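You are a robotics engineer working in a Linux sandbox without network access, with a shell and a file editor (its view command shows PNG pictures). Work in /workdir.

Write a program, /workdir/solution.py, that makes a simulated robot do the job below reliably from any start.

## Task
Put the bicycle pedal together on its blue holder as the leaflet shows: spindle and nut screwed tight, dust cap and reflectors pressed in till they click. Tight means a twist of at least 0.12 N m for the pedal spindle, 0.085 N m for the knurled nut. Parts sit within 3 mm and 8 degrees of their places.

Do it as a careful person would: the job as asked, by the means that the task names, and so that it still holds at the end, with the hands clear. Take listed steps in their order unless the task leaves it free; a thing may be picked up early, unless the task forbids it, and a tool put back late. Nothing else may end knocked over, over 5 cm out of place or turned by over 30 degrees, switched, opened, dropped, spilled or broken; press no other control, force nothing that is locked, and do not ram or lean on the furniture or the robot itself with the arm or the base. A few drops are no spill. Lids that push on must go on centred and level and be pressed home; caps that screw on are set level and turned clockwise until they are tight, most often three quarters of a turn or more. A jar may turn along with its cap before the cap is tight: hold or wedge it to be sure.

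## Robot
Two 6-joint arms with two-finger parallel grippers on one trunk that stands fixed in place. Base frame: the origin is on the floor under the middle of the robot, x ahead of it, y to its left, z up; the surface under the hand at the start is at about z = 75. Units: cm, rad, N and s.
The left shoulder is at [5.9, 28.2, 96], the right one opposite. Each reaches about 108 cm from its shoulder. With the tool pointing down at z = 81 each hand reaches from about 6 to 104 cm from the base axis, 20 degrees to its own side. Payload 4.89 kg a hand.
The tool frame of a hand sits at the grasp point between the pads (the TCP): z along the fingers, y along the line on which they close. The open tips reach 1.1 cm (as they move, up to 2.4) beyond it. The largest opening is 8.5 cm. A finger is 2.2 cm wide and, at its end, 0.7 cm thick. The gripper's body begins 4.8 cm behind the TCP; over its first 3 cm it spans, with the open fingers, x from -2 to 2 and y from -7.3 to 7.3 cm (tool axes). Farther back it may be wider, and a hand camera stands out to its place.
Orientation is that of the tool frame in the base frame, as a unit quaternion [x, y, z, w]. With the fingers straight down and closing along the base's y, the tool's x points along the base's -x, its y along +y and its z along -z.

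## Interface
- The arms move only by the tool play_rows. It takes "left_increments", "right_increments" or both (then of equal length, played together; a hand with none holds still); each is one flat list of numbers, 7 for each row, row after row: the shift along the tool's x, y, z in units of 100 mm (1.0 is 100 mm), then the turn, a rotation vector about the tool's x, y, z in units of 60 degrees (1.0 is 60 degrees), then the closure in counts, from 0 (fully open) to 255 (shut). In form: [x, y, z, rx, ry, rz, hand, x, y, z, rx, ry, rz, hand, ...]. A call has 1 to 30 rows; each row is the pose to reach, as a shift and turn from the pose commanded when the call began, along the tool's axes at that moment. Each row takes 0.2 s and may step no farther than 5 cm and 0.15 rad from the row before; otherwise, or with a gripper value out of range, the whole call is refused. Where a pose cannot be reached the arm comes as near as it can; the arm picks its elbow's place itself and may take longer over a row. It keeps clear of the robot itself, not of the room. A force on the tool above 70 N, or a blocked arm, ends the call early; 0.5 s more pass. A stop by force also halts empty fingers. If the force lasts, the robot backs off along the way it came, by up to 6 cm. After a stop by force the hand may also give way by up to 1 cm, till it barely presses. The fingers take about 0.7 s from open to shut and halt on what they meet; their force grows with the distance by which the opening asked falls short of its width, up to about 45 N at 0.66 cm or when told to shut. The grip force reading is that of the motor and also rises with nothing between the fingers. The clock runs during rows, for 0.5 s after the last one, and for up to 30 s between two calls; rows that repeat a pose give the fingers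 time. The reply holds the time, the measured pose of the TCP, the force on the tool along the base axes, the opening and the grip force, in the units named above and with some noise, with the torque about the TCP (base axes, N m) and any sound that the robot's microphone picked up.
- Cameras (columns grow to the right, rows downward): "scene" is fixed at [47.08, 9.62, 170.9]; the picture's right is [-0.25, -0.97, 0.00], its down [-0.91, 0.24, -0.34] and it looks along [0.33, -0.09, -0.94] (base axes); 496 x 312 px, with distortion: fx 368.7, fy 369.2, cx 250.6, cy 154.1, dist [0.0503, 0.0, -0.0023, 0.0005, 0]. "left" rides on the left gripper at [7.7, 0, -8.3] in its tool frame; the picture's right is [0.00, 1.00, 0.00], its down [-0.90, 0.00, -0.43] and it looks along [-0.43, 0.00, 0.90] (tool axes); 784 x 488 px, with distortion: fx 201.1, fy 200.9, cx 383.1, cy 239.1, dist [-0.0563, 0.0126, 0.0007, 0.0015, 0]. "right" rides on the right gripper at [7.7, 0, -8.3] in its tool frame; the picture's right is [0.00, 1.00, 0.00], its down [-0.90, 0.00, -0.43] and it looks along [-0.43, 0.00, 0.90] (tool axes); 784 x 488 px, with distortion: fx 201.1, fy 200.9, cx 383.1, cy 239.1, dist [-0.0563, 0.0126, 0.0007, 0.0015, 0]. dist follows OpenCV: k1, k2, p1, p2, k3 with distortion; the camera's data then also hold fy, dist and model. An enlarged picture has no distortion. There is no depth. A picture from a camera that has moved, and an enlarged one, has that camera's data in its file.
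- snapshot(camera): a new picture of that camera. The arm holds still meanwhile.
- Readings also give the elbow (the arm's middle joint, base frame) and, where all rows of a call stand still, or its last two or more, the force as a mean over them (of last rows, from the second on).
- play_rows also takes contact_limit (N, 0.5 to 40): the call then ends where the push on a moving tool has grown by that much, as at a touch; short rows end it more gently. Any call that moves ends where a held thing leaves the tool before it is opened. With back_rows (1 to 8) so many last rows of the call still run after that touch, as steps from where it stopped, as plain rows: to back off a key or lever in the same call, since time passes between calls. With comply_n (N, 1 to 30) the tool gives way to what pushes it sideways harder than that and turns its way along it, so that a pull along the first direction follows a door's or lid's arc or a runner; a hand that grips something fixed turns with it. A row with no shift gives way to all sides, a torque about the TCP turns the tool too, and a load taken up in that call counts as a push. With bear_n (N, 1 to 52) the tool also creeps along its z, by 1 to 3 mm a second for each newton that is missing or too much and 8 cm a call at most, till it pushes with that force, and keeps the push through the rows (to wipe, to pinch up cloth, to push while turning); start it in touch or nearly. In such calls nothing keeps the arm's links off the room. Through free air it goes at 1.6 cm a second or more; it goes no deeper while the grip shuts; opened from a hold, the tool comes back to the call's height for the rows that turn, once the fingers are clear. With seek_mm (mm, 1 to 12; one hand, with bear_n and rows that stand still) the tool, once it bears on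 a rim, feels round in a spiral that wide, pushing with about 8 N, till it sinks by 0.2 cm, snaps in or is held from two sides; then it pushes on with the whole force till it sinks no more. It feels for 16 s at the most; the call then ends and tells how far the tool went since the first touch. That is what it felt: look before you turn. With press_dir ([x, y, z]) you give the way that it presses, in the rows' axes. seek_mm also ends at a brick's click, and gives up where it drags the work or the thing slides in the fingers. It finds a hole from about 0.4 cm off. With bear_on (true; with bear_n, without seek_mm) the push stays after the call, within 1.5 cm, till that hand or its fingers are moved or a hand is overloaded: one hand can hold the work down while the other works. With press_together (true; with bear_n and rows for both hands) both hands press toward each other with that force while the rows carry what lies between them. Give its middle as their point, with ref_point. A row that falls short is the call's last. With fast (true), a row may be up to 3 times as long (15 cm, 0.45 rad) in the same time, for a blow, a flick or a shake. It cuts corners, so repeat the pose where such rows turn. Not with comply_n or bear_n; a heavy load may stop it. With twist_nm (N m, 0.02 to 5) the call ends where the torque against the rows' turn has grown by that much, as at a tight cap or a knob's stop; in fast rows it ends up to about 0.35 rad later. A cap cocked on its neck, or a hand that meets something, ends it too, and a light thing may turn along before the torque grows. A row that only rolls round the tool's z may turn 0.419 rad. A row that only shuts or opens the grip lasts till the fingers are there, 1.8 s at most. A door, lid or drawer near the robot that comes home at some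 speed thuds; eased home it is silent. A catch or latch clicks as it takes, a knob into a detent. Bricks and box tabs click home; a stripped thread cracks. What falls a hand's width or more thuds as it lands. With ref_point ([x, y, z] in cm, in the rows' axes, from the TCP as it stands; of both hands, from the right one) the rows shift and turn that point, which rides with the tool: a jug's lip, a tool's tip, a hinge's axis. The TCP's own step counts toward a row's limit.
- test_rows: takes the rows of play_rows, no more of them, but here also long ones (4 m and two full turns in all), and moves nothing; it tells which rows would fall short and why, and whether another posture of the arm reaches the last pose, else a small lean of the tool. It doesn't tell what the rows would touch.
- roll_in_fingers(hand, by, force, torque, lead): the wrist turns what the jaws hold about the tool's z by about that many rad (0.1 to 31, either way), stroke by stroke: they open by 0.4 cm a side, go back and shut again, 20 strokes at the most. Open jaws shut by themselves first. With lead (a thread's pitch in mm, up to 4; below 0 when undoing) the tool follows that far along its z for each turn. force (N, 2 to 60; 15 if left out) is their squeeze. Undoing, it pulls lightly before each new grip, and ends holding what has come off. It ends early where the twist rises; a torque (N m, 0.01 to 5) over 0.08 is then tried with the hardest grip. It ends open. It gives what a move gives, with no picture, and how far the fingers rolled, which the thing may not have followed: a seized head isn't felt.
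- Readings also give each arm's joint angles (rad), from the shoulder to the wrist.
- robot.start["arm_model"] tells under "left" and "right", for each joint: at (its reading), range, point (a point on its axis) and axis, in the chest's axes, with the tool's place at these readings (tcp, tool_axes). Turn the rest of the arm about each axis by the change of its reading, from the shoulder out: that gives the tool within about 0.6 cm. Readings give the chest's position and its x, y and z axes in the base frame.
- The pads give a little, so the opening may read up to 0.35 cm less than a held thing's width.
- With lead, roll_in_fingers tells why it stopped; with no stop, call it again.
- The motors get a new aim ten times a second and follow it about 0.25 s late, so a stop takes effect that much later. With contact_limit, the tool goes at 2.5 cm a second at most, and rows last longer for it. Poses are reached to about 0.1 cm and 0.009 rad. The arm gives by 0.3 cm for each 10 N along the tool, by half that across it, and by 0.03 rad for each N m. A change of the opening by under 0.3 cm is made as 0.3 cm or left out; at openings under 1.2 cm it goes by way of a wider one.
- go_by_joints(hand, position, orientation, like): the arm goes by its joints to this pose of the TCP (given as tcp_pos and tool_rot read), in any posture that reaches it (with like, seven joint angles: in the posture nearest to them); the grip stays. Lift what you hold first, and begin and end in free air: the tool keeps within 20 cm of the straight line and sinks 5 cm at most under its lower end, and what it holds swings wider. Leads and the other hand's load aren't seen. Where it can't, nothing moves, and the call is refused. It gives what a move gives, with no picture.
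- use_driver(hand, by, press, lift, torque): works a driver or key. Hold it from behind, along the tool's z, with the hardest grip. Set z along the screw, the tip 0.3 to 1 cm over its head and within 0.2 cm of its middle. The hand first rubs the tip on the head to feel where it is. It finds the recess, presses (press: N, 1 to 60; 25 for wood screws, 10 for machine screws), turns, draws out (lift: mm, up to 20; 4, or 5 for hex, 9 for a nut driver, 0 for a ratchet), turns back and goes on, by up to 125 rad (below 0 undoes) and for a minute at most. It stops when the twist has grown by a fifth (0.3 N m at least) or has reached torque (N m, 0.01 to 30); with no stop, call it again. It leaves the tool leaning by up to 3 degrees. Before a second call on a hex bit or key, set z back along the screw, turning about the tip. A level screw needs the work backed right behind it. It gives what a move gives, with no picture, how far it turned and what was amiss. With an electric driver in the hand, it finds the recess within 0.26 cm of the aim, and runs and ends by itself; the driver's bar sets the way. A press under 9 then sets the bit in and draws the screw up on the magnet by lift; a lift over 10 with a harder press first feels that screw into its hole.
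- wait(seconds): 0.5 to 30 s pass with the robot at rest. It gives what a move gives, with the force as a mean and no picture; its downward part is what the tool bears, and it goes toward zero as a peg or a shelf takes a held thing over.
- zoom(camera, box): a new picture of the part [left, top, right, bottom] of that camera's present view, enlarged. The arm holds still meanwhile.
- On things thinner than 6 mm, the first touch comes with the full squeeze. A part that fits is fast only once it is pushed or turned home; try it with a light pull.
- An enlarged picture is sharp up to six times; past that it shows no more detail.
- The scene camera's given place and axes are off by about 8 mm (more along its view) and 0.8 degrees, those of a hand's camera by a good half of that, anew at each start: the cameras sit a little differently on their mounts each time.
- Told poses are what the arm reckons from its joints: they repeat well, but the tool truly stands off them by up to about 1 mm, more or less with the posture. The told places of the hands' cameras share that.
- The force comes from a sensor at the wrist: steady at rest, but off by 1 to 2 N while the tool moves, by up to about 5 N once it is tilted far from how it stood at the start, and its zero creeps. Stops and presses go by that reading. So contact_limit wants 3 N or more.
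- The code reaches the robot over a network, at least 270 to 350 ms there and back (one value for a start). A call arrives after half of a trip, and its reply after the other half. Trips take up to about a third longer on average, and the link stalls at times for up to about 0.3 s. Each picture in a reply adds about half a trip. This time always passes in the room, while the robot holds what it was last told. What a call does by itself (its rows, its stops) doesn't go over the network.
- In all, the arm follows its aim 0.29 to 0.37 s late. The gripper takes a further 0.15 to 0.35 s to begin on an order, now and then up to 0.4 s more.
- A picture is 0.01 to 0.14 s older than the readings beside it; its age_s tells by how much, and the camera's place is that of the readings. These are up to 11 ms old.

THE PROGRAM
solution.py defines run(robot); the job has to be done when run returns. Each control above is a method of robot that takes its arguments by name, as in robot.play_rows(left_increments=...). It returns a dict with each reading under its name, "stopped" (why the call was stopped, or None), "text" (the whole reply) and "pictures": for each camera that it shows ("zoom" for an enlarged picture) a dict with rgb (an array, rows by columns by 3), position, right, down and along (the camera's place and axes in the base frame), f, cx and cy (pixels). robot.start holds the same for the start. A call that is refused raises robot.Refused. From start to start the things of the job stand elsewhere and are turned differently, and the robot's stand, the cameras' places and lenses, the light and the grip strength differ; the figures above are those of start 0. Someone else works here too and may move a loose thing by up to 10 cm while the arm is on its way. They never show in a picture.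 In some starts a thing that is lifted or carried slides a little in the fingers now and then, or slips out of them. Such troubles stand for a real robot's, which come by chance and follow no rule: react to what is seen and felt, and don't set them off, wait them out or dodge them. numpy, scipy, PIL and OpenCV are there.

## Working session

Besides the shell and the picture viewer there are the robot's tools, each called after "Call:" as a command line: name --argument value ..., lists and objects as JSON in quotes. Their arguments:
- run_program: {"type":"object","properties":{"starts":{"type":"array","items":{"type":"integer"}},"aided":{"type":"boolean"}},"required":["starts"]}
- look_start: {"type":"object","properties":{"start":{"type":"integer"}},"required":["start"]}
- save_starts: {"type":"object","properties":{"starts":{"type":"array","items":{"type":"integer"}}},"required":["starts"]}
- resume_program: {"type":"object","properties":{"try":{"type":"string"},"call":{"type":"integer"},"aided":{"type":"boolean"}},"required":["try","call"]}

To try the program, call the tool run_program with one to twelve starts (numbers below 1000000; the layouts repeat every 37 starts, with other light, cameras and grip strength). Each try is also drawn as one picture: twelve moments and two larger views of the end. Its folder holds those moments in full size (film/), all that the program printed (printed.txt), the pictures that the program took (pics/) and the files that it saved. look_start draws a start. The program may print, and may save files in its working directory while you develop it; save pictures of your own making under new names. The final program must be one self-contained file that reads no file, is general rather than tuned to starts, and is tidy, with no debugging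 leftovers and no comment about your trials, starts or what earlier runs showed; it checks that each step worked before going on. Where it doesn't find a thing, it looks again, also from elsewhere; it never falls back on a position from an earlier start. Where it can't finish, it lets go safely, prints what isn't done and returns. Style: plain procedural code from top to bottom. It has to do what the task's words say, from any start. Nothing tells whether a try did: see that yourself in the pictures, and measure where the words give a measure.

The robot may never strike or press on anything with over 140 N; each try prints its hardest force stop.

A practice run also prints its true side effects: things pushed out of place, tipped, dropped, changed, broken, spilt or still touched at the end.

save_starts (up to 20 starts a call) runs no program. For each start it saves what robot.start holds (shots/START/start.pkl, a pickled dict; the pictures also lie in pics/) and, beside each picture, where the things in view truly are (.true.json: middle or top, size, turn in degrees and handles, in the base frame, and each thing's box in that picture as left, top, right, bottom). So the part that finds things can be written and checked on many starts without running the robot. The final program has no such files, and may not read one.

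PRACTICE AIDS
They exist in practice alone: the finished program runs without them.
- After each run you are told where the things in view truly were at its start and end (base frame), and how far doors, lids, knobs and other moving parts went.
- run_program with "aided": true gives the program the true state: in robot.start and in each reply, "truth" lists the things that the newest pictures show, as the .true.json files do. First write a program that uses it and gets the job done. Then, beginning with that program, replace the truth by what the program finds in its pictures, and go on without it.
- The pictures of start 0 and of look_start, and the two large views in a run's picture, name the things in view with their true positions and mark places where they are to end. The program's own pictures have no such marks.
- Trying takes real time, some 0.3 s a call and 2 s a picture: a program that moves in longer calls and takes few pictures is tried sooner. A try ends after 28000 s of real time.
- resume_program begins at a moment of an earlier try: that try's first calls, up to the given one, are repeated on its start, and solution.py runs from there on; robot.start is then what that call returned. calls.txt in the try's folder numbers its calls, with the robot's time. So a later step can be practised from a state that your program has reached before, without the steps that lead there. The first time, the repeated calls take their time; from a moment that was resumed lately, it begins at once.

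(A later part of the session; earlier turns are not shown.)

```bash
cd /workdir; grep -E "HOLDING|DROP|FAILED|examine|plan|PUT DOWN|DRAG" runs/045_start57/log.txt | head -100; ls runs | tail -20
```

```text
#48 t=105 examine sleeve 0.55 [21.13 -2.74  1.84] tilt 114 leans err (([0.02, 0.04, 0.02]), 65)
#49 t=105 plan sleeve ('right', False, 3.6, (0.0), 35, ([0.3 , 0.  , 1.58]), (2.6152794254665404)) [100.55  -3.64  76.01]
#57 t=138 PUT DOWN sleeve (([73.  ,  9.87, 79.28]), (90.0), (10.985243385010762))
#72 t=171 examine sleeve 0.67 [-10.75  14.27   0.69] tilt 90  err (([-0.01,  0.15,  0.09]), 90)
#72 t=171 plan sleeve ('left', np.True_, 3.6, (89.519), -45, ([-0.7 ,  0.  ,  1.98]), (2.60001265811888)) [73.21 13.33 76.97]
#80 t=197 HOLDING sleeve 0
#86 t=209 DROP sleeve [15.43 -2.79  5.07] sleeve:[99.5, -3.8, 78.7] z76.2 y-154 t0 [83.95 -0.94 76.29]
#94 t=223 examine sleeve 0.56 [15.49 -2.82  0.02] tilt 1  err (([-0.1 ,  0.04,  0.08]), 0)
#94 t=223 plan sleeve ('right', np.True_, 4.0, (20.0), 30, ([0. , 0. , 1.2]), (2.6000000022)) [99.4  -3.76 76.26]
#102 t=254 HOLDING sleeve 1
#108 t=262 DROP sleeve [16.07 -2.67  8.1 ] sleeve:[103.2, -0.2, 75.7] z74.7 y-2 t90 [83.95 -0.94 76.29]
#116 t=275 examine sleeve 0.45 [19.36  3.3  -0.68] tilt 87  err (([-0.05,  0.09,  0.05]), 90)
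#145 t=343 examine sleeve 0.50 [19.25  3.31 -0.49] tilt 91  err (([-0.07,  0.09,  0.06]), 90)
#145 t=343 plan sleeve None [103.06  -2.58  75.77]
#145 t=343 DRAG sleeve None
#153 t=373 examine sleeve 0.62 [19.2   3.31 -0.45] tilt 91  err (([-0.1 ,  0.09,  0.09]), 90)
#153 t=373 plan sleeve None [103.04  -2.59  75.77]
#153 t=373 DRAG sleeve None
#185 t=446 examine sleeve 0.53 [19.22  3.32 -0.42] tilt 91  err (([-0.09,  0.11,  0.12]), 90)
#185 t=446 plan sleeve None [103.04  -2.57  75.77]
#185 t=446 DRAG sleeve None
#217 t=520 examine sleeve 0.59 [19.26  3.31 -0.52] tilt 90  err (([-0.07,  0.09,  0.05]), 90)
#217 t=520 plan sleeve None [103.05  -2.59  75.77]
#217 t=520 DRAG sleeve None
#249 t=594 examine sleeve 0.47 [19.13 -1.69 -0.57] tilt 90  err (([-0.04,  0.05,  0.03]), 90)
#249 t=594 plan sleeve None [103.08  -2.63  75.77]
#249 t=594 DRAG sleeve None
#281 t=668 examine sleeve 0.53 [19.09 -1.68 -0.5 ] tilt 90  err (([-0.02,  0.06,  0.07]), 90)
#281 t=668 plan sleeve None [103.32   2.33  75.77]
#281 t=668 DRAG sleeve None
#312 t=743 examine sleeve 0.52 [19.32  3.3  -0.65] tilt 88  err (([-0.07,  0.08,  0.04]), 90)
#312 t=743 plan sleeve None [103.28   2.36  75.66]
#312 t=743 DRAG sleeve None
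#312 t=743 FAILED sleeve no grasp sleeve:[103.2, -0.2, 75.7] z74.7 y-2 t90
#312 t=743 plan body ('left', np.True_, 5.1, (-60.0), 30, ([0. , 0. , 1.4]), (5.056812594520089)) [99.51 12.38 76.29]
#320 t=776 HOLDING body 0
#324 t=780 DROP body [15.79 13.25  8.18] body:[102.8, 12.3, 78.2] z75.0 y-88 t56 [83.95 -0.94 76.29]
#332 t=794 examine body 0.25 [16.35 13.28  0.88] tilt 68 leans err (([0.34, 0.1 , 0.09]), 56)
#338 t=837 examine body 0.09 [18.06 22.23 -0.39] tilt 19 leans err (([-1.77,  9.23,  0.58]), 56)
#344 t=880 examine body 0.12 [18.55 -1.67 -1.13] tilt 34 leans err (([ -1.97, -14.66,  -0.51]), 56)
#352 t=925 examine body 0.26 [16.3  13.3   1.04] tilt 70 leans err (([0.32, 0.13, 0.18]), 56)
#358 t=968 examine body 0.14 [-12.71   0.06   6.7 ] tilt 161 leans err (([-30.7 , -12.65,   1.91]), 56)
#366 t=1013 examine body 0.14 [-1.7  42.38  0.08] tilt 6 leans err (([-20.86,  29.05,   1.2 ]), 56)
#372 t=1056 examine body 0.04 [15.92 31.98  3.95] tilt 158 leans err (([-1.79, 18.92, -0.79]), 56)
#376 t=1092 FAILED body search too long body:[102.8, 12.3, 78.2] z75.0 y-88 t56
041_start162
041_start164
041_start167
042_start20
042_start21
042_start22
042_start23
042_start24
042_start25
042_start26
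042_start27
042_start28
042_start29
043_start20
045_start187
045_start188
045_start197
045_start199
045_start57
045_start63
```

```bash
cd /workdir; wc -l src/*.py; cat build.sh; cat src/z_back.py
```

```text
   250 src/a_base.py
   371 src/b_plan.py
   445 src/c_vision.py
    51 src/d_move.py
   233 src/e_sight.py
   530 src/f_steps.py
    69 src/x_truth.py
    36 src/z_back.py
    35 src/z_drops.py
     6 src/z_exp.py
    20 src/z_flip.py
    38 src/z_mix.py
    21 src/z_seek.py
    25 src/z_slip.py
    63 src/z_slip2.py
     1 src/z_survey.py
     9 src/z_tmp.py
  2203 total
#!/bin/bash
cd /workdir/src
F="a_base.py b_plan.py c_vision.py d_move.py e_sight.py f_steps.py"
case $1 in
 dev) cat $F x_truth.py $2 > ../solution.py;;
 final) cat $F | grep -v '#DEV$' > ../solution.py;;
esac
python3 -m py_compile ../solution.py && wc -l ../solution.py
def back_trials():
    rng=np.random.default_rng(int(abs(S['robot'].start['right_tcp_pos'][0]*1000)))
    for name in ('sleeve','body'):
        p0=S['loose'][name][0].copy()
        if before_back_edge(p0)>3: continue
        try:
            for trial in range(4):
                S['mistakes']=[]
                for _ in range(7):
                    if pick_up(name): break
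                else: raise Trouble('no grasp')
                note('HOLDING',name,trial)
                if trial==3: put_down(); search(name); break
                hand=S['held'][0]; tilt=lean_for(S['held'][3]); foot=S['held'][2]
                spot=S['holder'][0]+[rng.uniform(14.8,16.2),p0[1]-S['holder'][0][1],rng.uniform(4,9)]
                if trial==0 and abs(p0[2]-76.2)<0.3 and before_back_edge(p0)>0: rise(hand,pose(hand)[0][2]+rng.uniform(5,9))
                else:
                    az=max(AZIMUTHS,key=lambda a:slack(hand,spot-tool_axes(a,tilt)@foot,tool_axes(a,tilt)))
                    tcp=drawn_in(hand,spot-tool_axes(az,tilt)@foot,tool_axes(az,tilt))
                    travel(hand,tcp,az,tilt); go(hand,tcp,az,tilt)
                if lost(): continue
                w=held_width(); mark_released(); jaws(hand,w+1.5); rise(hand,96); call('snapshot',camera=hand)
                note('DROP',name,S['last seen'][name]-S['holder'][0],true_brief(name),S['holder'][0])
        except Trouble as e:
            note('FAILED',name,e,true_brief(name))
def search(name,_search=search):
    global overlook
    o=overlook; n=[0]
    def counted(*a):
        n[0]+=1
        if n[0]>26: raise Trouble('search too long')
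        return o(*a)
    overlook=counted
    try: _search(name)
    finally: overlook=o
D['steps']=lambda steps:[steps[0],('back',back_trials)]
```

```bash
cd /workdir; for s in 63 187 188 197 199; do echo == $s; grep -E "HOLDING|DROP|FAILED|examine|PUT DOWN|DRAG" runs/045_start$s/log.txt | cut -c1-150 | head -40; done; ./build.sh final; cp solution.py final_candidate_A.py
```

```text
== 63
#52 t=106 HOLDING sleeve 0
#56 t=111 DROP sleeve [15.05 -4.21  5.38] sleeve:[99.0, -0.2, 78.7] z76.2 y136 t0 [83.96  3.98 76.29]
#64 t=125 examine sleeve 0.58 [14.99 -4.24  5.01] tilt 179  err (([-0.01, -0.07,  0.13]), 0)
#71 t=150 HOLDING sleeve 1
#77 t=158 DROP sleeve [14.91 -4.22  5.02] sleeve:[98.9, -0.1, 78.7] z76.2 y111 t0 [83.96  3.98 76.29]
#85 t=172 examine sleeve 0.60 [14.85 -4.24  0.02] tilt 1  err (([-0.12, -0.15,  0.1 ]), 0)
#92 t=197 HOLDING sleeve 2
#98 t=205 DROP sleeve [14.19 -3.4   8.6 ] sleeve:[96.9, -2.4, 76.9] z75.9 y157 t90 [83.96  3.98 76.29]
#106 t=218 examine sleeve 0.60 [11.85 -8.72  0.8 ] tilt 92  err (([-0.08, -0.08,  0.1 ]), 90)
#121 t=261 examine sleeve 0.76 [10.34  3.52  0.64] tilt 89  err (([-0.01, -0.04,  0.08]), 90)
#136 t=299 examine sleeve 0.67 [10.35  3.51  0.64] tilt 89  err (([ 0.01, -0.06,  0.06]), 90)
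#145 t=324 HOLDING sleeve 3
#145 t=324 PUT DOWN sleeve (([73.02, 14.17, 81.25]), (90.0), (45.07841062235903))
#164 t=369 examine sleeve 0.52 [-10.97  11.96   0.01] tilt 1  err (([-0.1 , -0.12,  0.08]), 0)
== 187
#49 t=112 HOLDING body 0
#53 t=117 DROP body [ 15.81 -16.08   6.34] body:[99.8, -12.2, 79.2] z76.2 y134 t0 [84.07  3.97 76.31]
#61 t=131 examine body 0.35 [ 15.67 -16.07  -0.03] tilt 0  err (([-0.04,  0.09,  0.13]), 0)
#68 t=174 HOLDING body 1
#81 t=196 examine body 0.34 [ 16.72 -14.18   0.31] tilt 58 leans err (([0.27, 0.11, 0.33]), 56)
#97 t=252 examine body 0.36 [ 16.7  -14.17   0.32] tilt 58 leans err (([0.25, 0.11, 0.35]), 56)
#108 t=300 PUT DOWN body (([73.11, 15.32, 80.27]), (-90.0), (-2.128707319606576))
#125 t=337 examine body 0.43 [-10.67  14.74   1.41] tilt 90  err (([ 0.07, -0.04,  0.12]), 90)
#133 t=380 HOLDING body 2
#139 t=391 DROP body [ 14.91 -15.63   7.6 ] body:[99.0, -10.5, 77.6] z75.9 y61 t90 [84.07  3.97 76.31]
#147 t=405 examine body 0.35 [ 17.45 -16.     1.76] tilt 95 leans err (([-0.13, -0.04,  0.18]), 90)
#162 t=472 examine body 0.28 [ 12.26 -12.94   1.25] tilt 88  err (([-0.01,  0.04,  0.08]), 90)
#170 t=515 PUT DOWN body (([73.11, 15.49, 80.21]), (90.0), (34.93593723958742))
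#185 t=549 examine body 0.43 [-11.03   9.09   1.36] tilt 89  err (([0.09, 0.01, 0.1 ]), 90)
#198 t=606 examine body 0.46 [-11.02   9.07   1.32] tilt 89  err (([ 0.1 , -0.01,  0.07]), 90)
#207 t=653 HOLDING body 3
#207 t=653 PUT DOWN body (([73.11, 17.9 , 80.75]), (-90.0), (45.19344984294415))
#223 t=688 examine body 0.48 [-10.88  11.92  -0.  ] tilt 0  err (([ 0.09, -0.01,  0.16]), 0)
== 188
#54 t=111 HOLDING body 0
#58 t=116 DROP body [15.7   5.06  8.66] body:[99.2, 8.8, 79.2] z76.2 y62 t0 [83.91  3.95 76.27]
#66 t=131 examine body 0.40 [15.13  4.77  0.07] tilt 2  err (([-0.08, -0.09,  0.19]), 0)
#73 t=174 HOLDING body 1
#79 t=182 DROP body [14.74  4.45  6.67] body:[98.6, 8.4, 79.2] z76.2 y45 t0 [83.91  3.95 76.27]
#87 t=196 examine body 0.43 [14.72  4.39  0.04] tilt 0  err (([ 0.04, -0.06,  0.17]), 0)
#94 t=238 HOLDING body 2
#100 t=246 DROP body [15.54  4.35  6.28] body:[99.4, 8.2, 79.2] z76.2 y37 t0 [83.91  3.95 76.27]
#108 t=259 examine body 0.36 [15.48  4.25  0.01] tilt 0  err (([ 0.  , -0.  ,  0.14]), 0)
#116 t=307 HOLDING body 3
#116 t=307 PUT DOWN body (([72.95, 16.78, 83.05]), (-90.0), (34.66476312486836))
#130 t=336 examine body 0.43 [-11.13  11.92   0.06] tilt 1  err (([-0.11, -0.09,  0.19]), 0)
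== 197
#48 t=108 HOLDING sleeve 0
#52 t=113 DROP sleeve [15.13  1.22  6.19] sleeve:[98.8, 8.5, 76.9] z76.0 y5 t90 [83.96  4.07 76.22]
#60 t=127 examine sleeve 0.70 [14.61  6.97  0.64] tilt 90  err (([-0.03,  0.07, -0.03]), 90)
#67 t=148 PUT DOWN sleeve (([73.01, 14.32, 81.12]), (-90.0), (-44.85795023553251))
#82 t=180 examine sleeve 0.57 [-11.02  12.09  -0.  ] tilt 1  err (([-0.07, -0.01, -0.  ]), 0)
#89 t=200 HOLDING sleeve 1
#95 t=213 DROP sleeve [4.98 5.34 5.24] sleeve:[88.9, 9.4, 78.7] z76.2 y87 t0 [83.96  4.07 76.22]
#105 t=236 examine sleeve 0.51 [4.93 5.44 4.98] tilt 179  err (([0.02, 0.13, 0.02]), 0)
#112 t=258 HOLDING sleeve 2
#118 t=268 DROP sleeve [6.42 4.57 5.66] sleeve:[90.4, 8.7, 78.7] z76.2 y61 t0 [83.96  4.07 76.22]
#126 t=282 examine sleeve 0.62 [ 6.42  4.69 -0.04] tilt 1  err (([-0.05,  0.07, -0.04]), 0)
#133 t=303 HOLDING sleeve 3
#133 t=303 PUT DOWN sleeve (([73.01, 16.23, 81.88]), (-90.0), (5.730525730560828))
#147 t=333 examine sleeve 0.54 [-10.96  12.08   4.95] tilt 179  err (([ 0.03,  0.04, -0.01]), 0)
== 199
#48 t=97 HOLDING sleeve 0
#52 t=102 DROP sleeve [15.18 16.92  6.04] sleeve:[99.3, 20.9, 78.7] z76.2 y97 t0 [84.    3.98 76.18]
#60 t=115 examine sleeve 0.57 [15.22 16.94  4.99] tilt 180  err (([-0.06,  0.02, -0.01]), 0)
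#67 t=142 HOLDING sleeve 1
#73 t=150 DROP sleeve [15.64 16.92  7.72] sleeve:[99.6, 20.9, 78.7] z76.2 y98 t0 [84.    3.98 76.18]
#81 t=163 examine sleeve 0.56 [15.57 16.89 -0.01] tilt 0  err (([-0.04, -0.03, -0.05]), 0)
#88 t=190 HOLDING sleeve 2
#101 t=210 examine sleeve 0.56 [15.43 17.03  0.  ] tilt 0  err (([ 0.02,  0.  , -0.04]), 0)
#108 t=238 HOLDING sleeve 3
#108 t=238 PUT DOWN sleeve (([73.02, 16.33, 81.71]), (-90.0), (14.977394797978661))
#122 t=266 examine sleeve 0.62 [-10.92  12.07   5.03] tilt 180  err (([-0.01, -0.03,  0.03]), 0)
#129 t=287 HOLDING body 0
#140 t=304 examine body 0.40 [14.57 -7.65  0.04] tilt 0  err (([-0.02,  0.02,  0.07]), 0)
#147 t=346 HOLDING body 1
#153 t=354 DROP body [14.93 -7.84  5.68] body:[99.0, -3.7, 79.2] z76.2 y-43 t0 [84.    3.98 76.18]
#161 t=367 examine body 0.42 [14.95 -7.71  0.02] tilt 0  err (([-0.04, -0.04,  0.05]), 0)
#168 t=409 HOLDING body 2
#174 t=417 DROP body [15.2  -7.3   6.28] body:[99.2, -3.2, 79.2] z76.2 y-34 t0 [84.    3.98 76.18]
#182 t=430 examine body 0.37 [15.11 -7.22  0.02] tilt 0  err (([-0.07, -0.04,  0.05]), 0)
#189 t=472 HOLDING body 3
#189 t=472 PUT DOWN body (([ 72.95, -25.24,  82.91]), (-90.0), (34.953307239558114))
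#205 t=505 examine body 0.50 [-10.91 -29.94   0.06] tilt 0  err (([0.09, 0.04, 0.09]), 0)
1849 ../solution.py
```

```bash
cd /workdir; cat src/a_base.py src/b_plan.py | grep -v '#DEV$'
```

```text
"""Puts the bicycle pedal together on its blue holder. Units: cm, N, N m and degrees."""
import cv2
import numpy as np
from scipy.ndimage import map_coordinates
from scipy.optimize import least_squares
from scipy.spatial.transform import Rotation


# ---------------------------------------------------------------- the kit

def prism(corners, z0, z1, colour):
    points = np.array([(x, y, z) for x, y in corners for z in (z0, z1)], float)
    return {'corners': np.array(corners, float), 'z': (z0, z1), 'points': points, 'colour': colour}


def block(x0, x1, y0, y1, z0, z1, colour):
    (x0, x1), (y0, y1) = sorted((x0, x1)), sorted((y0, y1))
    return prism([(x0, y0), (x1, y0), (x1, y1), (x0, y1)], z0, z1, colour)


def polygon(radius, sides):
    angles = np.arange(sides) * 2 * np.pi / sides
    return radius * np.c_[np.cos(angles), np.sin(angles)]


def tube(radius, bore, z0, z1, colour):
    return dict(prism(polygon(radius, 16), z0, z1, colour), radius=radius, bore=bore)


def blunt(piece):
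    """A piece whose own edges are of no use in pictures."""
    return dict(piece, blunt=True)


def ring_shape(radius, bore, top, band, colour):
    """A ring that mirrors its surroundings, except for a band on each face."""
    return [blunt(tube(radius, bore, 0.02, top - 0.02, 'steel')), tube(*band, top - 0.01, top, colour),
            tube(*band, 0, 0.01, colour)]


def body_shape():
    shape = [tube(1.385, 1.0, 0, 6.1, 'black')]
    for s in (-1, 1):
        shape += [block(1.2 * s, 3.8 * s, -0.775, 0.775, 0.39, 1.19, 'black'),
                  block(1.2 * s, 3.8 * s, -0.775, 0.775, 4.91, 5.72, 'black'),
                  block(3.8 * s, 4.1 * s, -1.14, 1.14, 0.3, 5.78, 'steel'),
                  block(4.1 * s, 4.92 * s, 0.87, 1.14, 0.3, 4.81, 'steel'),
                  block(4.1 * s, 4.92 * s, -1.14, -0.87, 0.3, 4.81, 'steel'),
                  block(4.1 * s, 4.92 * s, -0.87, 0.87, 0.3, 0.8, 'steel')]
    return shape


PLATE = block(-3.97, 3.97, -5.47, 5.47, 1.88, 1.93, 'blue')
FENCE = [blunt(block(-5.25, 5.25, -3.3, 3.3, 0, 0.9, 'steel')), blunt(block(-2.4, 2.4, -6.75, 6.75, 0, 0.9, 'steel'))]
# Each shape stands on the origin of its own frame, with z up.
SHAPE = {
    'holder': [blunt(block(-3.97, 3.97, -5.47, 5.47, 0, 1.88, 'blue')), PLATE, *FENCE,
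               blunt(tube(1.7, 0.65, 1.9, 3.58, 'blue')), tube(1.705, 0, 3.58, 3.6, 'steel')],
    'spindle': [blunt(tube(0.7, 0, 0, 1.2, 'steel')), prism(polygon(1.13, 6), 1.19, 2.37, 'black'),
                tube(0.6, 0, 2.38, 3.4, 'steel'), tube(0.395, 0, 3.41, 9.2, 'steel'),
                tube(0.385, 0, 9.21, 10.22, 'grey'), tube(0.305, 0, 10.23, 10.45, 'grey')],
    'seal': [tube(1.129, 0.66, 0.01, 0.38, 'red')],
    'large bearing': ring_shape(1.1, 0.62, 0.8, (0.991, 0.76), 'blue'),
    'sleeve': [tube(0.682, 0.43, 0.03, 4.96, 'yellow')],
    'body': body_shape(),
    'small bearing': ring_shape(0.9, 0.42, 0.8, (0.786, 0.563), 'yellow'),
    'nut': ring_shape(0.82, 0.42, 0.87, (0.81, 0.426), 'grey'),
    'cap': [tube(1.28, 1.02, 0, 1.71, 'black'), tube(1.09, 0, 1.72, 1.97, 'black')],
    'reflector': [block(-0.29, 0.29, -0.8, 0.8, 0, 1.35, 'orange'), block(-0.29, 0.29, -0.8, 0.8, 1.35, 4.98, 'orange')],
}
# The pegs and blocks that hold some parts clear of the board, in those parts' frames.
STAND = {
    'spindle': [block(-2, 2, -2, 2, -0.6, 1.18, 'steel')],
    'seal': [tube(0.85, 0, -1.0, -0.01, 'steel'), tube(0.58, 0, 0, 0.5, 'steel')],
    'large bearing': [tube(0.85, 0, -0.8, -0.01, 'steel'), tube(0.52, 0, 0, 0.7, 'steel')],
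    'small bearing': [tube(0.62, 0, -0.8, -0.01, 'steel'), tube(0.33, 0, 0, 0.7, 'steel')],
    'nut': [tube(0.62, 0, -0.6, -0.01, 'steel'), tube(0.33, 0, 0, 0.6, 'steel')],
    'reflector': [block(-1.1, 1.1, -2.5, 2.5, -0.4, 1.34, 'steel')],
}
# The turn after which a shape that is not round looks the same, and the parts whose two ends differ.
SYMMETRY = {'holder': 180, 'body': 180, 'reflector': 180, 'spindle': 60}
ONE_WAY_UP = ('spindle', 'body', 'cap')
PARTS = ('seal', 'large bearing', 'reflector 1', 'reflector 2', 'sleeve', 'small bearing', 'cap', 'spindle', 'body', 'nut')
WIDTH = {'spindle': 0.8, 'seal': 2.2, 'large bearing': 2.2, 'sleeve': 1.4, 'body': 2.8,
         'small bearing': 1.8, 'nut': 1.7, 'cap': 2.6, 'reflector': 0.6}
# Height of each part's foot above the holder's foot once it is home.
SEAT = {'spindle': 2.4, 'seal': 4.8, 'large bearing': 5.2, 'sleeve': 6.0, 'body': 5.3,
        'small bearing': 10.95, 'nut': 11.85, 'cap': 11.4, 'reflector': 6.1}
BOSS_TOP, SPINDLE_TOP, SLOT_OUT, PITCH = 3.6, 12.9, 4.45, 0.125
# The board's half length, half width and thickness, and how near behind its middle the leaflet may stand.
TABLE, BOARD, LEAFLET = 75.0, np.array([16.5, 41.0, 1.2]), 18.0
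UP = np.array([0.0, 0.0, 1.0])

S = {}


class Trouble(Exception):
    """The job cannot go on."""


def kind(name):
    return name.rstrip(' 12')


def height(name):
    return max(piece['z'][1] for piece in SHAPE[kind(name)])


def spin(degrees, axis=UP):
    return Rotation.from_rotvec(np.radians(degrees) * np.asarray(axis, float)).as_matrix()


def heading(vector):
    return np.degrees(np.arctan2(vector[1], vector[0]))


def wrap(degrees, period=360):
    return (degrees + period / 2) % period - period / 2


def hull(shape):
    return np.vstack([piece['points'] for piece in shape])


def depth_below(name, Q):
    """How far a part with these axes reaches below its origin."""
    return -(hull(SHAPE[kind(name)]) @ Q[2]).min()


def end_for_end(name, p, Q):
    return p + Q[:, 2] * height(name), Q * [1, -1, -1]


def swung(start, end):
    """The least turn that takes one direction to another."""
    return Rotation.align_vectors([end], [start])[0].as_matrix()


# ---------------------------------------------------------------- moving the arms

SIDE = {'left': 1, 'right': -1}


def call(control, **arguments):
    reply = getattr(S['robot'], control)(**arguments)
    if 'left_tcp_pos' in reply:
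        S['reply'] = reply
    S['clicked'] |= 'heard' in reply['text'] and 'snap' in reply['text']
    return reply


def tool_axes(az, tilt):
    """Fingers down, leaning by tilt towards the heading az; they close along a level line."""
    a, t = np.radians(az), np.radians(tilt)
    ca, sa, ct, st = np.cos(a), np.sin(a), np.cos(t), np.sin(t)
    return np.array([[-ca * ct, -sa, ca * st], [-sa * ct, ca, sa * st], [-st, 0, -ct]])


def pose(hand):
    reply = S['reply']
    return np.array(reply[hand + '_tcp_pos'], float), Rotation.from_quat(reply[hand + '_tool_rot']).as_matrix()


def angles(hand):
    R = pose(hand)[1]
    return wrap(heading(R[:, 1]) - 90), np.degrees(np.arctan2(-R[2, 0], -R[2, 2]))


def opening(hand):
    return S['reply'][hand + '_grip_width']


def play(hand, rows, **options):
    """Plays rows of (shift in cm, rotation vector in rad), both in the tool's axes."""
    closure = float(np.clip(255 * (1 - S['gap'][hand] / 8.5), 0, 255))
    flat = [float(v) for shift, turn in rows for v in (*np.divide(shift, 10), *np.multiply(turn, 3 / np.pi), closure)]
    return call('play_rows', **{hand + '_increments': flat}, **options)


def jaws(hand, gap, rows=1):
    S['gap'][hand] = gap
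    return play(hand, [(np.zeros(3), np.zeros(3))] * rows)


def go(hand, point, az, tilt, spot=(0, 0, 0), step=4.0, **options):
    """Takes a spot of the tool along a straight line to a point; True if nothing stopped it."""
    while True:
        p0, R0 = pose(hand)
        az0, tilt0 = angles(hand)
        start = p0 + R0 @ spot
        way = np.asarray(point) - start
        swing = np.hypot(az - az0, tilt - tilt0)
        count = int(max(1, np.ceil((np.linalg.norm(way) + np.radians(swing) * np.linalg.norm(spot)) / step),
                        np.ceil(swing / 7)))
        askew = Rotation.from_matrix(tool_axes(az0, tilt0).T @ R0).as_rotvec()
        count = max(count, int(np.ceil(np.linalg.norm(askew) / 0.02)))
        rows = []
        for share in np.arange(1, min(count, 24) + 1) / count:
            R = tool_axes(az0 + share * (az - az0), tilt0 + share * (tilt - tilt0))
            R = R @ Rotation.from_rotvec((1 - share) * askew).as_matrix()
            rows.append((R0.T @ (start + share * way - R @ spot - p0), Rotation.from_matrix(R0.T @ R).as_rotvec()))
        reply = play(hand, rows, **options)
        if S['held'] is None and 'left the tool' in (reply['stopped'] or ''):
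            continue
        if reply['stopped'] or 'out of reach' in reply['text']:
            return False
        if count <= 24:
            return True


def shift(hand, way, step=3.0, **options):
    """Shifts the tool without turning it; True if nothing stopped it."""
    way = pose(hand)[1].T @ way
    count = int(np.clip(np.ceil(np.linalg.norm(way) / step), 1, 30))
    return not play(hand, [(way * i / count, np.zeros(3)) for i in range(1, count + 1)], **options)['stopped']


def rise(hand, z):
    """Straight up to z. After a push the arm first has to unbend, so this may take two goes."""
    for _ in range(3):
        if z - pose(hand)[0][2] > 0.3:
            shift(hand, UP * (z - pose(hand)[0][2]))


def downward(hand):
    return [float(v) for v in pose(hand)[1].T @ -UP]


def bear(hand, force, rows=8, **options):
    return play(hand, [(np.zeros(3), np.zeros(3))] * rows, bear_n=force, press_dir=downward(hand), **options)


def turn(hand, centre, degrees, lead=0.0, rest=0, step=20, **options):
    """Turns the tool about the upright line through centre; it rises by lead for each turn to the left."""
    p, R = pose(hand)
    axis = R.T @ UP
    count = int(np.ceil(abs(degrees) / (step if axis[2] < -0.9999 else min(step, 8))))
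    rows = [(axis * lead * a / 360, axis * np.radians(a)) for a in np.arange(1, count + 1) * degrees / count]
    if 'bear_n' in options:
        options['press_dir'] = downward(hand)
    point = [float(v) for v in R.T @ ([centre[0], centre[1], p[2]] - p)]
    return play(hand, (rows + rows[-1:] * rest)[:30], ref_point=point, **options)


def twist_on(hand, centre):
    """The twist that the hand feels about the upright line through centre."""
    arm = (pose(hand)[0] - centre) / 100
    force = S['reply'][hand + '_force']
    return S['reply'][hand + '_moment'][2] + arm[0] * force[1] - arm[1] * force[0]


# ---------------------------------------------------------------- reach and room

CELL = 0.25
AZIMUTHS = np.arange(-150, 151, 10.0)
TILTS = (0, 3, 6, 10, 15, 20, 25, 30, 35, 40, 45, 50, 55, 60)


def slack(hand, p, R):
    """How much further the arm could stretch in this pose; below 0 it is out of reach."""
    wrist = p - 24.2 * R[:, 2] - [6, 42 * SIDE[hand], 96]
    swing = np.arctan2(wrist[1], wrist[0]) + SIDE[hand] * np.arcsin(13.4 / max(np.hypot(*wrist[:2]), 14))
    across = np.array([-np.sin(swing), np.cos(swing), 0])
    link = np.cross(R[:, 2], across)
    if np.linalg.norm(link) < 0.4:
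        return -9.0
    link /= np.linalg.norm(link)
    if abs(np.arctan2(link @ R[:, 1], -link @ R[:, 0])) > 2.95:
        return -9.0
    wrist -= 10 * link
    return 80.8 - np.linalg.norm(wrist - across * (wrist @ across))


def tip_reach(gap):
    """How far the fingertips reach beyond the TCP at this opening."""
    return np.sqrt(5.7 ** 2 - (gap / 2 - 0.6) ** 2) - 3.3


def tip_spot(gap, tilt):
    """The lowest spot of the fingertips."""
    return np.array([1.0 * (tilt > 0), 0, tip_reach(gap)])


def gripper_shape(gap):
    y, tip = gap / 2, tip_reach(gap)
    shape = [block(-2, 2, -3.8, 3.8, -7.8, -4.8, 'robot'), block(-3.8, 3.8, -3.8, 3.8, -18, -7.8, 'robot'),
             block(-5.4, -3.2, -1.6, 1.6, -12.3, -8.2, 'robot')]
    for s in (-1, 1):
        shape += [block(-1.1, 1.1, y * s, (y + 0.72) * s, tip - 3.75, tip, 'robot'),
                  block(-0.9, 0.9, (y + 0.7) * s, (y + 1.3) * s, tip - 4.7, tip - 0.65, 'robot'),
                  block(-1.8, 1.8, y * s, min(y + 3.6, 7.3) * s, tip - 6.2, tip - 4.3, 'robot'),
                  block(-1.8, 1.8, y * s, min(y + 4.9, 7.3) * s, -5.5, tip - 6.2, 'robot'),
                  block(-2, 2, 3 * s, 7.2 * s, -10, -5.5, 'robot')]
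    return shape + [block(3.8, 10, -1.6, 1.6, -12, -8.2, 'robot')]


def gripper_points(gap):
    """Points all over the gripper and its camera, in the tool's frame."""
    key = round(gap, 1)
    if key not in S['hulls']:
        points = []
        for piece in gripper_shape(key):
            low, high = piece['points'].min(0), piece['points'].max(0)
            spacing = 0.5 if high[2] > 0 else 1.0
            ticks = [np.linspace(a, b, int(np.ceil((b - a) / spacing)) + 1) for a, b in zip(low, high)]
            grid = np.stack(np.meshgrid(*ticks), -1).reshape(-1, 3)
            points.append(grid[((grid == low) | (grid == high)).any(1)])
        S['hulls'][key] = np.vstack(points)
    return S['hulls'][key]


def carrier(name):
    """The frame in which a fitted part keeps its place: the reflectors turn with the body."""
    return (S['holder'][0], placed('body')[1]) if kind(name) == 'reflector' else S['holder']


def placed(name):
    """Where a part is that has been fitted on the holder."""
    p, Q = carrier(name)
    offset, axes = S['fitted'][name]
    return p + Q @ offset, Q @ axes


def stand_of(name, p):
    """The peg or block that a loose part rests on, if it does."""
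    raised = name not in S['last seen'] and p[2] > S['holder'][0][2] + 0.22
    return [blunt(piece) for piece in STAND.get(kind(name), []) if raised]


def scenery(without=()):
    """Everything known on the board, as (shape, place, axes); the holder comes first."""
    things = ([(SHAPE['holder'], *S['holder'])] if S['holder'] else []) + list(S['stands'].values())
    things += [(SHAPE[kind(n)], *placed(n)) for n in S['fitted'] if n not in without]
    return things + [(SHAPE[kind(n)] + stand_of(n, where[0]), *where) for n, where in S['loose'].items() if n not in without]


def leaflet_foot():
    """How far behind the board's middle the leaning leaflet begins at the least; no part lies behind it."""
    p, Q = S['holder']
    corners = [(hull(SHAPE[kind(name)]) @ axes.T + place - p) @ Q for name, (place, axes) in S['loose'].items()]
    return max([LEAFLET] + [(each[:, 0] - (each[:, 2] + BOARD[2]) / 2.2).max() for each in corners])


def relief(without=()):
    """Height maps of the board and what stands on it, widened by a narrow and by a roomy margin."""
    p, Q = S['holder']
    origin = p[:2] - [45, 70]
    cells = np.stack(np.meshgrid(np.arange(0, 90, CELL), np.arange(0, 140, CELL)), -1) + origin
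    local = (cells - p[:2]) @ Q[:2, :2]
    heights = min(S['board'].values(), default=p[2]) - BOARD[2] * (np.abs(local) > BOARD[:2]).any(-1)
    leaflet = p[2] - BOARD[2] + np.minimum(2.2 * (local[..., 0] - leaflet_foot()), 28)
    heights = np.maximum(heights, leaflet).astype(np.float32)
    for shape, place, axes in scenery(without):
        for piece in shape:
            corners = piece['points'] @ axes.T + place
            mask = np.zeros(heights.shape, np.uint8)
            cv2.fillConvexPoly(mask, cv2.convexHull(np.rint((corners[:, :2] - origin) / CELL).astype(np.int32)), 1)
            heights[mask > 0] = np.maximum(heights[mask > 0], corners[:, 2].max())
    discs = [cv2.getStructuringElement(cv2.MORPH_ELLIPSE, (n, n)) for n in (3, 9)]
    return origin, [cv2.dilate(heights, disc) for disc in discs]


def headroom(land, points):
    """How far some points lie above the narrow and above the roomy height map."""
    origin, maps = land
    column, row = np.clip(np.rint((points[:, :2] - origin) / CELL).astype(int), 0, np.array(maps[0].shape[::-1]) - 1).T
    return [points[:, 2] - heights[row, column] for heights in maps]


def crowding(land, p, R, gap):
    """0 where the gripper can come straight down to this pose with room to spare, more if it is tight."""
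    narrow, roomy = headroom(land, gripper_points(gap) @ R.T + p)
    upper = gripper_points(gap)[:, 2] < -1.5
    if (narrow - 0.15 * upper).min() < -0.05:
        return np.inf
    return 12.0 * ((roomy - 0.8 * upper).min() < 0.1)


def elbow_room(place, without=()):
    """How far a place is from the nearest thing on the board."""
    taken = np.vstack([hull(shape) @ Q.T + p for shape, p, Q in scenery(without)])
    return np.linalg.norm((taken - place)[:, :2], axis=1).min()


def reach_below(R, load=None):
    """How far the gripper and its load, given as (name, foot, axes) in the tool's frame, reach below the TCP."""
    name, foot, axes = load or (None, None, None)
    return max(-(gripper_points(3.0) @ R[2]).min(), depth_below(name, R @ axes) - R[2] @ foot if load else 0)


def travel_height(R, load=None):
    """TCP height at which the gripper and its load pass over everything, also over parts that are not mapped."""
    load = load or S['held'] and S['held'][1:]
    carried = [load[0]] if load else []
    tops = [(hull(shape) @ Q[2]).max() + p[2] for shape, p, Q in scenery(carried)]
    if set(PARTS) - {*S['loose'], *S['fitted'], *carried}:
        tops.append(TABLE + BOARD[2] + 12)
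    return max(tops) + 1.2 + reach_below(R, load)


def pose_cost(hand, land, p, R, gap, z_high):
    """What it costs to come down from z_high to this pose; infinite if that cannot be done."""
    spare = min(slack(hand, p, R), slack(hand, np.r_[p[:2], max(z_high, p[2])], R) + 0.3)
    if spare < 0:
        return np.inf
    return 4 * max(0.0, 1.2 - spare) + crowding(land, p, R, gap)


def best_stance(point, spot, gap, tilts, azimuths=AZIMUTHS, without=(), hands=SIDE):
    """The hand and lean with which a spot of the tool is best brought to a point."""
    land, best = relief(without), (np.inf,)
    for tilt in tilts:
        z_high = travel_height(tool_axes(0, tilt))
        for hand in hands:
            for az in azimuths:
                cost = abs(tilt - tilts[0]) + 0.02 * abs(az) + 2 * (hand != S['busy'])
                if cost < best[0]:
                    R = tool_axes(az, tilt)
                    cost += pose_cost(hand, land, point - R @ spot(tilt), R, gap, z_high)
                    best = min(best, (cost, hand, az, tilt), key=lambda option: option[0])
    return best[1:] if np.isfinite(best[0]) else None


# For each part: how far from its foot it is taken when it stands and when it has fallen, that point's place
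# along the fingers, and the least lean with which the spindle's tip stays clear of the palm.
GRASP = {'spindle': ([9.0], [6.5, 8.5, 4.8], 0.9, 0), 'seal': ([0.2, 0.36], [0.2], 1.9, 0),
         'large bearing': ([0.4, 0.6], [0.4], 1.9, 20), 'sleeve': ([4.0], [3.6, 2.5], 1.2, 0),
         'body': ([5.1], [3.05], 1.4, 0), 'small bearing': ([0.45, 0.6], [0.4], 2.0, 0), 'nut': ([0.6], [0.45], 2.0, 0),
         'cap': ([1.25], [1.0], 1.8, 0), 'reflector': ([4.3], [4.2], 1.8, 0)}
# Height of the foot at which the hand lets a part go, where that is above its seat.
LET_GO = {'spindle': 3.1, 'small bearing': 12.0, 'nut': 12.5, 'reflector': 7.8}


def let_go_height(name, tilt):
    """An upright hand cannot take the seal all the way down, as the spindle's tip meets its palm."""
    return 6.4 if name == 'seal' and abs(tilt) < 22 else LET_GO.get(kind(name), SEAT[kind(name)])


def goal_of(name):
    """Where a part belongs."""
    p, Q = S['holder']
    if kind(name) != 'reflector':
        return p + UP * SEAT[name], Q @ spin(90)
    hub, Q = placed('body')
    return np.r_[hub[:2], p[2] + SEAT['reflector']] + Q[:, 0] * SLOT_OUT * S['slots'][0], Q


def lean_for(axes):
    """The tool's lean at which a part with these axes in the tool's frame is upright."""
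    return np.degrees(np.arctan2(-axes[0, 2], -axes[2, 2]))


def gripped(name, axes):
    """What the closing jaws make of a part with these axes in the tool's frame: (its new axes, its width)."""
    if kind(name) == 'reflector':
        face = np.abs(axes[1, :2]).argmax()
        return swung(axes[:, face] * np.sign(axes[1, face]), [0, 1, 0]) @ axes, (0.6, 1.6)[face]
    return swung([1e-9, 1, 0] - axes[:, 2] * axes[1, 2], [0, 1, 0]) @ axes, WIDTH[name]


def arrival(hand, load, gap, land):
    """The best way, as (cost, az, tilt), to set a load on its place."""
    name, foot, axes = load
    tilt = lean_for(axes)
    if not GRASP[kind(name)][3] - 4 < abs(tilt) < 61:
        return np.inf, 0, 0
    p, Q = goal_of(name)
    p[2] = S['holder'][0][2] + let_go_height(name, tilt)
    level = tool_axes(0, tilt)
    z_high = travel_height(level, load)
    ends = {} if kind(name) == 'reflector' else dict.fromkeys(AZIMUTHS, 15 * (name == 'body'))
    if kind(name) in ('body', 'reflector'):
        ends.update(dict.fromkeys(wrap(heading(Q[:, 0]) - heading(level @ axes[:, 0]) + np.array([0, 180])), 0))
    costs = {}
    for az, extra in ends.items():
        R = tool_axes(az, tilt)
        costs[az] = pose_cost(hand, land, p - R @ foot, R, gap, z_high) + 0.02 * abs(az) + extra if abs(az) <= 150 else np.inf
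    if name in ('spindle', 'large bearing', 'small bearing', 'nut'):
        costs = {az: max(costs.get(az - a, np.inf) for a in range(0, 61, 10)) for az in costs}
    az = min(costs, key=costs.get)
    drops = let_go_height(name, tilt) > let_go_height(name, 45)
    return costs[az] + 2 * max(0, abs(tilt) - 45) + 90 * drops, az, tilt


def stopover(axes):
    """The (cost, tilt) of setting a load down to take it anew: upright if that can be done, else on its side."""
    ways = [(cost, wrap(lean_for(axes) + a)) for cost, a in ((150, 0), (220, 90), (220, -90), (300, 180))]
    return min(way for way in ways if abs(way[1]) < 46)


def tower_relief(name):
    """The height maps for fitting a part; what it is threaded onto or slid into is left out."""
    close = {'nut': ['spindle', 'small bearing'], 'cap': ['spindle', 'nut'], 'small bearing': ['spindle'],
             'reflector': ['body']}
    return relief([name, *close.get(kind(name), S['fitted'])])


def approaches(name, Q):
    """Headings from which the jaws can take a part, as (cost, az, how far they turn it in closing, least gap)."""
    square = [heading(axis) + a for axis in Q.T if abs(axis[2]) < 0.999 for a in (0, 90, 180, 270)]
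    for az in {round(wrap(az), 3) for az in [*AZIMUTHS, *square] if abs(wrap(az)) <= 150}:
        axes = tool_axes(az, 0).T @ Q
        aligned, width = gripped(name, axes)
        skew = Rotation.from_matrix(aligned @ axes.T).magnitude()
        cost = 0.02 * abs(az) + 150 * skew + 30 * (width > WIDTH[kind(name)])
        if name == 'body':
            across = np.degrees(np.arccos(min(1, abs(axes[1, 1]))))
            through_windows = across > 70 and abs(Q[2, 2]) < 0.8
            cost += np.inf if skew > 0.2 else 0 if through_windows else 0.025 * across ** 2 if across < 42 else np.inf
            width += 0.075 * across * (not through_windows)
        if skew < 0.72 and np.isfinite(cost):
            yield cost, az, skew, width / np.cos(skew) + min(2.2, height(name)) * np.tan(skew)


def low_spots(name, tilt):
    """Spots towards the pads' lowest corner for a part that lies low, as (cost, spot); short parts must stay farther in."""
    farthest = 0.9 if height(name) > 4 else 0.55
    return [(55 - 40 * inset, np.array([np.clip(tilt / 25, -1, 1) * min(1.1 - inset, farthest), 0, 2.38 - inset]))
            for inset in ((0.4,) if name == 'body' else (0.8, 0.55, 0.4, 0.2))]


def grasps(name):
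    """Ways to take a part, cheapest first: (cost, whether it is then held true, its pose, up, az, tilt, spot, gap)."""
    p, Q = S['loose'][name]
    upright, level = Q[2, 2] > 0.999, settled(S['busy'], name, p, Q) is not None
    standing_ups, fallen_ups, along, _ = GRASP[kind(name)]
    ends = [(p, Q), end_for_end(name, p, Q)][:1 + (Q[2, 2] < 0.9 and name not in ONE_WAY_UP)]
    ends = [end for end in ends if end[1][:, 2] @ S['top end'].get(name, np.zeros(3)) > -0.5] or ends
    ways = []
    for where in ends:
        for cost, az, skew, gap in approaches(name, where[1]):
            for tilt in TILTS + (-15, -30, -40, -45, -50, -60) * (not upright):
                failures = sum(abs(wrap(az - a)) < 25 and abs(tilt - t) < 12 for a, t in S['failed'])
                spots = [(0, np.array([0, 0, along]))] * int(upright) + low_spots(name, tilt)
                ways += [(cost + abs(tilt) + 60 * failures + extra + 20 * i + 8 * j, level and skew < 0.02, where,
                          up, az, tilt, spot, gap + spare)
                         for extra, spot in spots for i, up in enumerate(standing_ups if upright else fallen_ups)
                         for j, spare in enumerate((1.2, 0.6))]
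    return sorted(ways, key=lambda way: way[0])


def plan_carry(name):
    """Chooses the hand and the grasp with which a part is best brought to its place, if need be with a stopover."""
    here, there = relief([name]), tower_relief(name)
    best, arrivals = (np.inf, None), {}
    for cost, true, (p, Q), up, az, tilt, spot, gap in grasps(name):
        if cost >= best[0]:
            break
        R = tool_axes(az, tilt)
        tcp = p + Q[:, 2] * up - R @ spot
        load = name, R.T @ (p - tcp), R.T @ Q
        for hand in [hand for hand in SIDE if slack(hand, tcp, R) > 0]:
            total = cost + 2 * (hand != S['busy']) + pose_cost(hand, here, tcp, R, gap, travel_height(R, load))
            key = hand, *np.round([gap, lean_for(load[2]), *load[1], *load[2][:, 0] * (kind(name) in ('body', 'reflector'))], 2)
            if total < best[0] and true and key not in arrivals:
                arrivals[key] = arrival(hand, load, gap, there)[0]
            onward = min(arrivals.get(key, np.inf) if true else np.inf, stopover(load[2])[0])
            if total + onward < best[0]:
                best = total + onward, (hand, onward < 150, (p, Q), up, az, tilt, spot, gap)
    return best[1]


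def plan_stopover(hand, load, gap):
    """The (TCP, az, tilt) at which a load is just above a free place on the near edge of the board, or None."""
    name, foot, axes = load
    p, Q = S['holder']
    land, tilt, best = relief(), stopover(axes)[1], (np.inf, None)
    places = [(0.2 * abs(y), p + Q @ [-11, y, 0]) for y in range(-32, 33, 2)]
    places = [(cost + 8 * max(0, 9 - elbow_room(place)), place) for cost, place in places]
    below, z_high = reach_below(tool_axes(0, tilt), load), travel_height(tool_axes(0, tilt), load)
    for cost, place in places:
        for az in AZIMUTHS:
            R = tool_axes(az, tilt)
            tcp = np.r_[(place - R @ (foot + axes[:, 2] * height(name) / 2))[:2], place[2] + below + 0.5]
            total = cost + 0.3 * abs(abs(az) - 90)
            if total < best[0]:
                total += pose_cost(hand, land, tcp, R, gap, z_high)
                best = min(best, (total, (tcp, az, tilt)), key=lambda way: way[0])
    return best[1]


def plan_drag(name):
    """How the shut fingertips can best drag a part into the open: (hand, point, way, az, tilt), or None."""
    p, Q = S['loose'][name]
    land, best = relief([name]), (np.inf, None)
    corners = hull(SHAPE[kind(name)]) @ Q.T + p
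    bulk = np.vstack([corners + share * (corners.mean(0) - corners) for share in (0, 0.3, 0.6)])
    shares = np.linspace(0, 1, 13)
    for cost, along in ((0, 0.5), (15, 0.2), (15, 0.8)):
        point = p + Q[:, 2] * along * height(name) + 0.3 * UP
        stance = best_stance(point, lambda tilt: tip_spot(0, tilt), 0, TILTS, without=[name])
        for way in np.c_[polygon(6, 24), np.zeros(24)] if stance else ():
            hand, az, tilt = stance
            R = tool_axes(az, tilt)
            above = [headroom(land, bulk + share * way)[0].min() for share in shares]
            end = (point + way - S['holder'][0]) @ S['holder'][1]
            if min(above) > min(above[0], -0.3) - 0.1 and above[-1] > -0.3 and (np.abs(end[:2]) < BOARD[:2] - 3).all():
                tcps = point + np.outer(shares, way) - R @ tip_spot(0, tilt)
                total = max(pose_cost(hand, land, tcp, R, 0, travel_height(R)) for tcp in tcps)
                total += cost + 2 * end[0] - 8 * min(elbow_room(point + way, [name]), 6)
                best = min(best, (total, (hand, point, way, az, tilt)), key=lambda option: option[0])
    return best[1]


def plan_strokes(point, spot, gap, tilts, without):
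    """The hand, the lean and the widest sweep of headings for turning something about an upright line."""
    land, best = relief(without), (-np.inf, None)
    for hand in SIDE:
        for tilt in tilts:
            run = []
            for az in AZIMUTHS:
                R = tool_axes(az, tilt)
                p = point - R @ spot(tilt)
                free = np.isfinite(pose_cost(hand, land, p, R, gap, p[2] + 2))
                run = run + [az] if free else []
                if len(run) > 3:
                    worth = min(len(run), 25) - 0.2 * tilt + 2 * (hand == S['busy'])
                    if worth > best[0]:
                        best = worth, (hand, tilt, run[-1], run[max(0, len(run) - 25)])
    return best[1]
```

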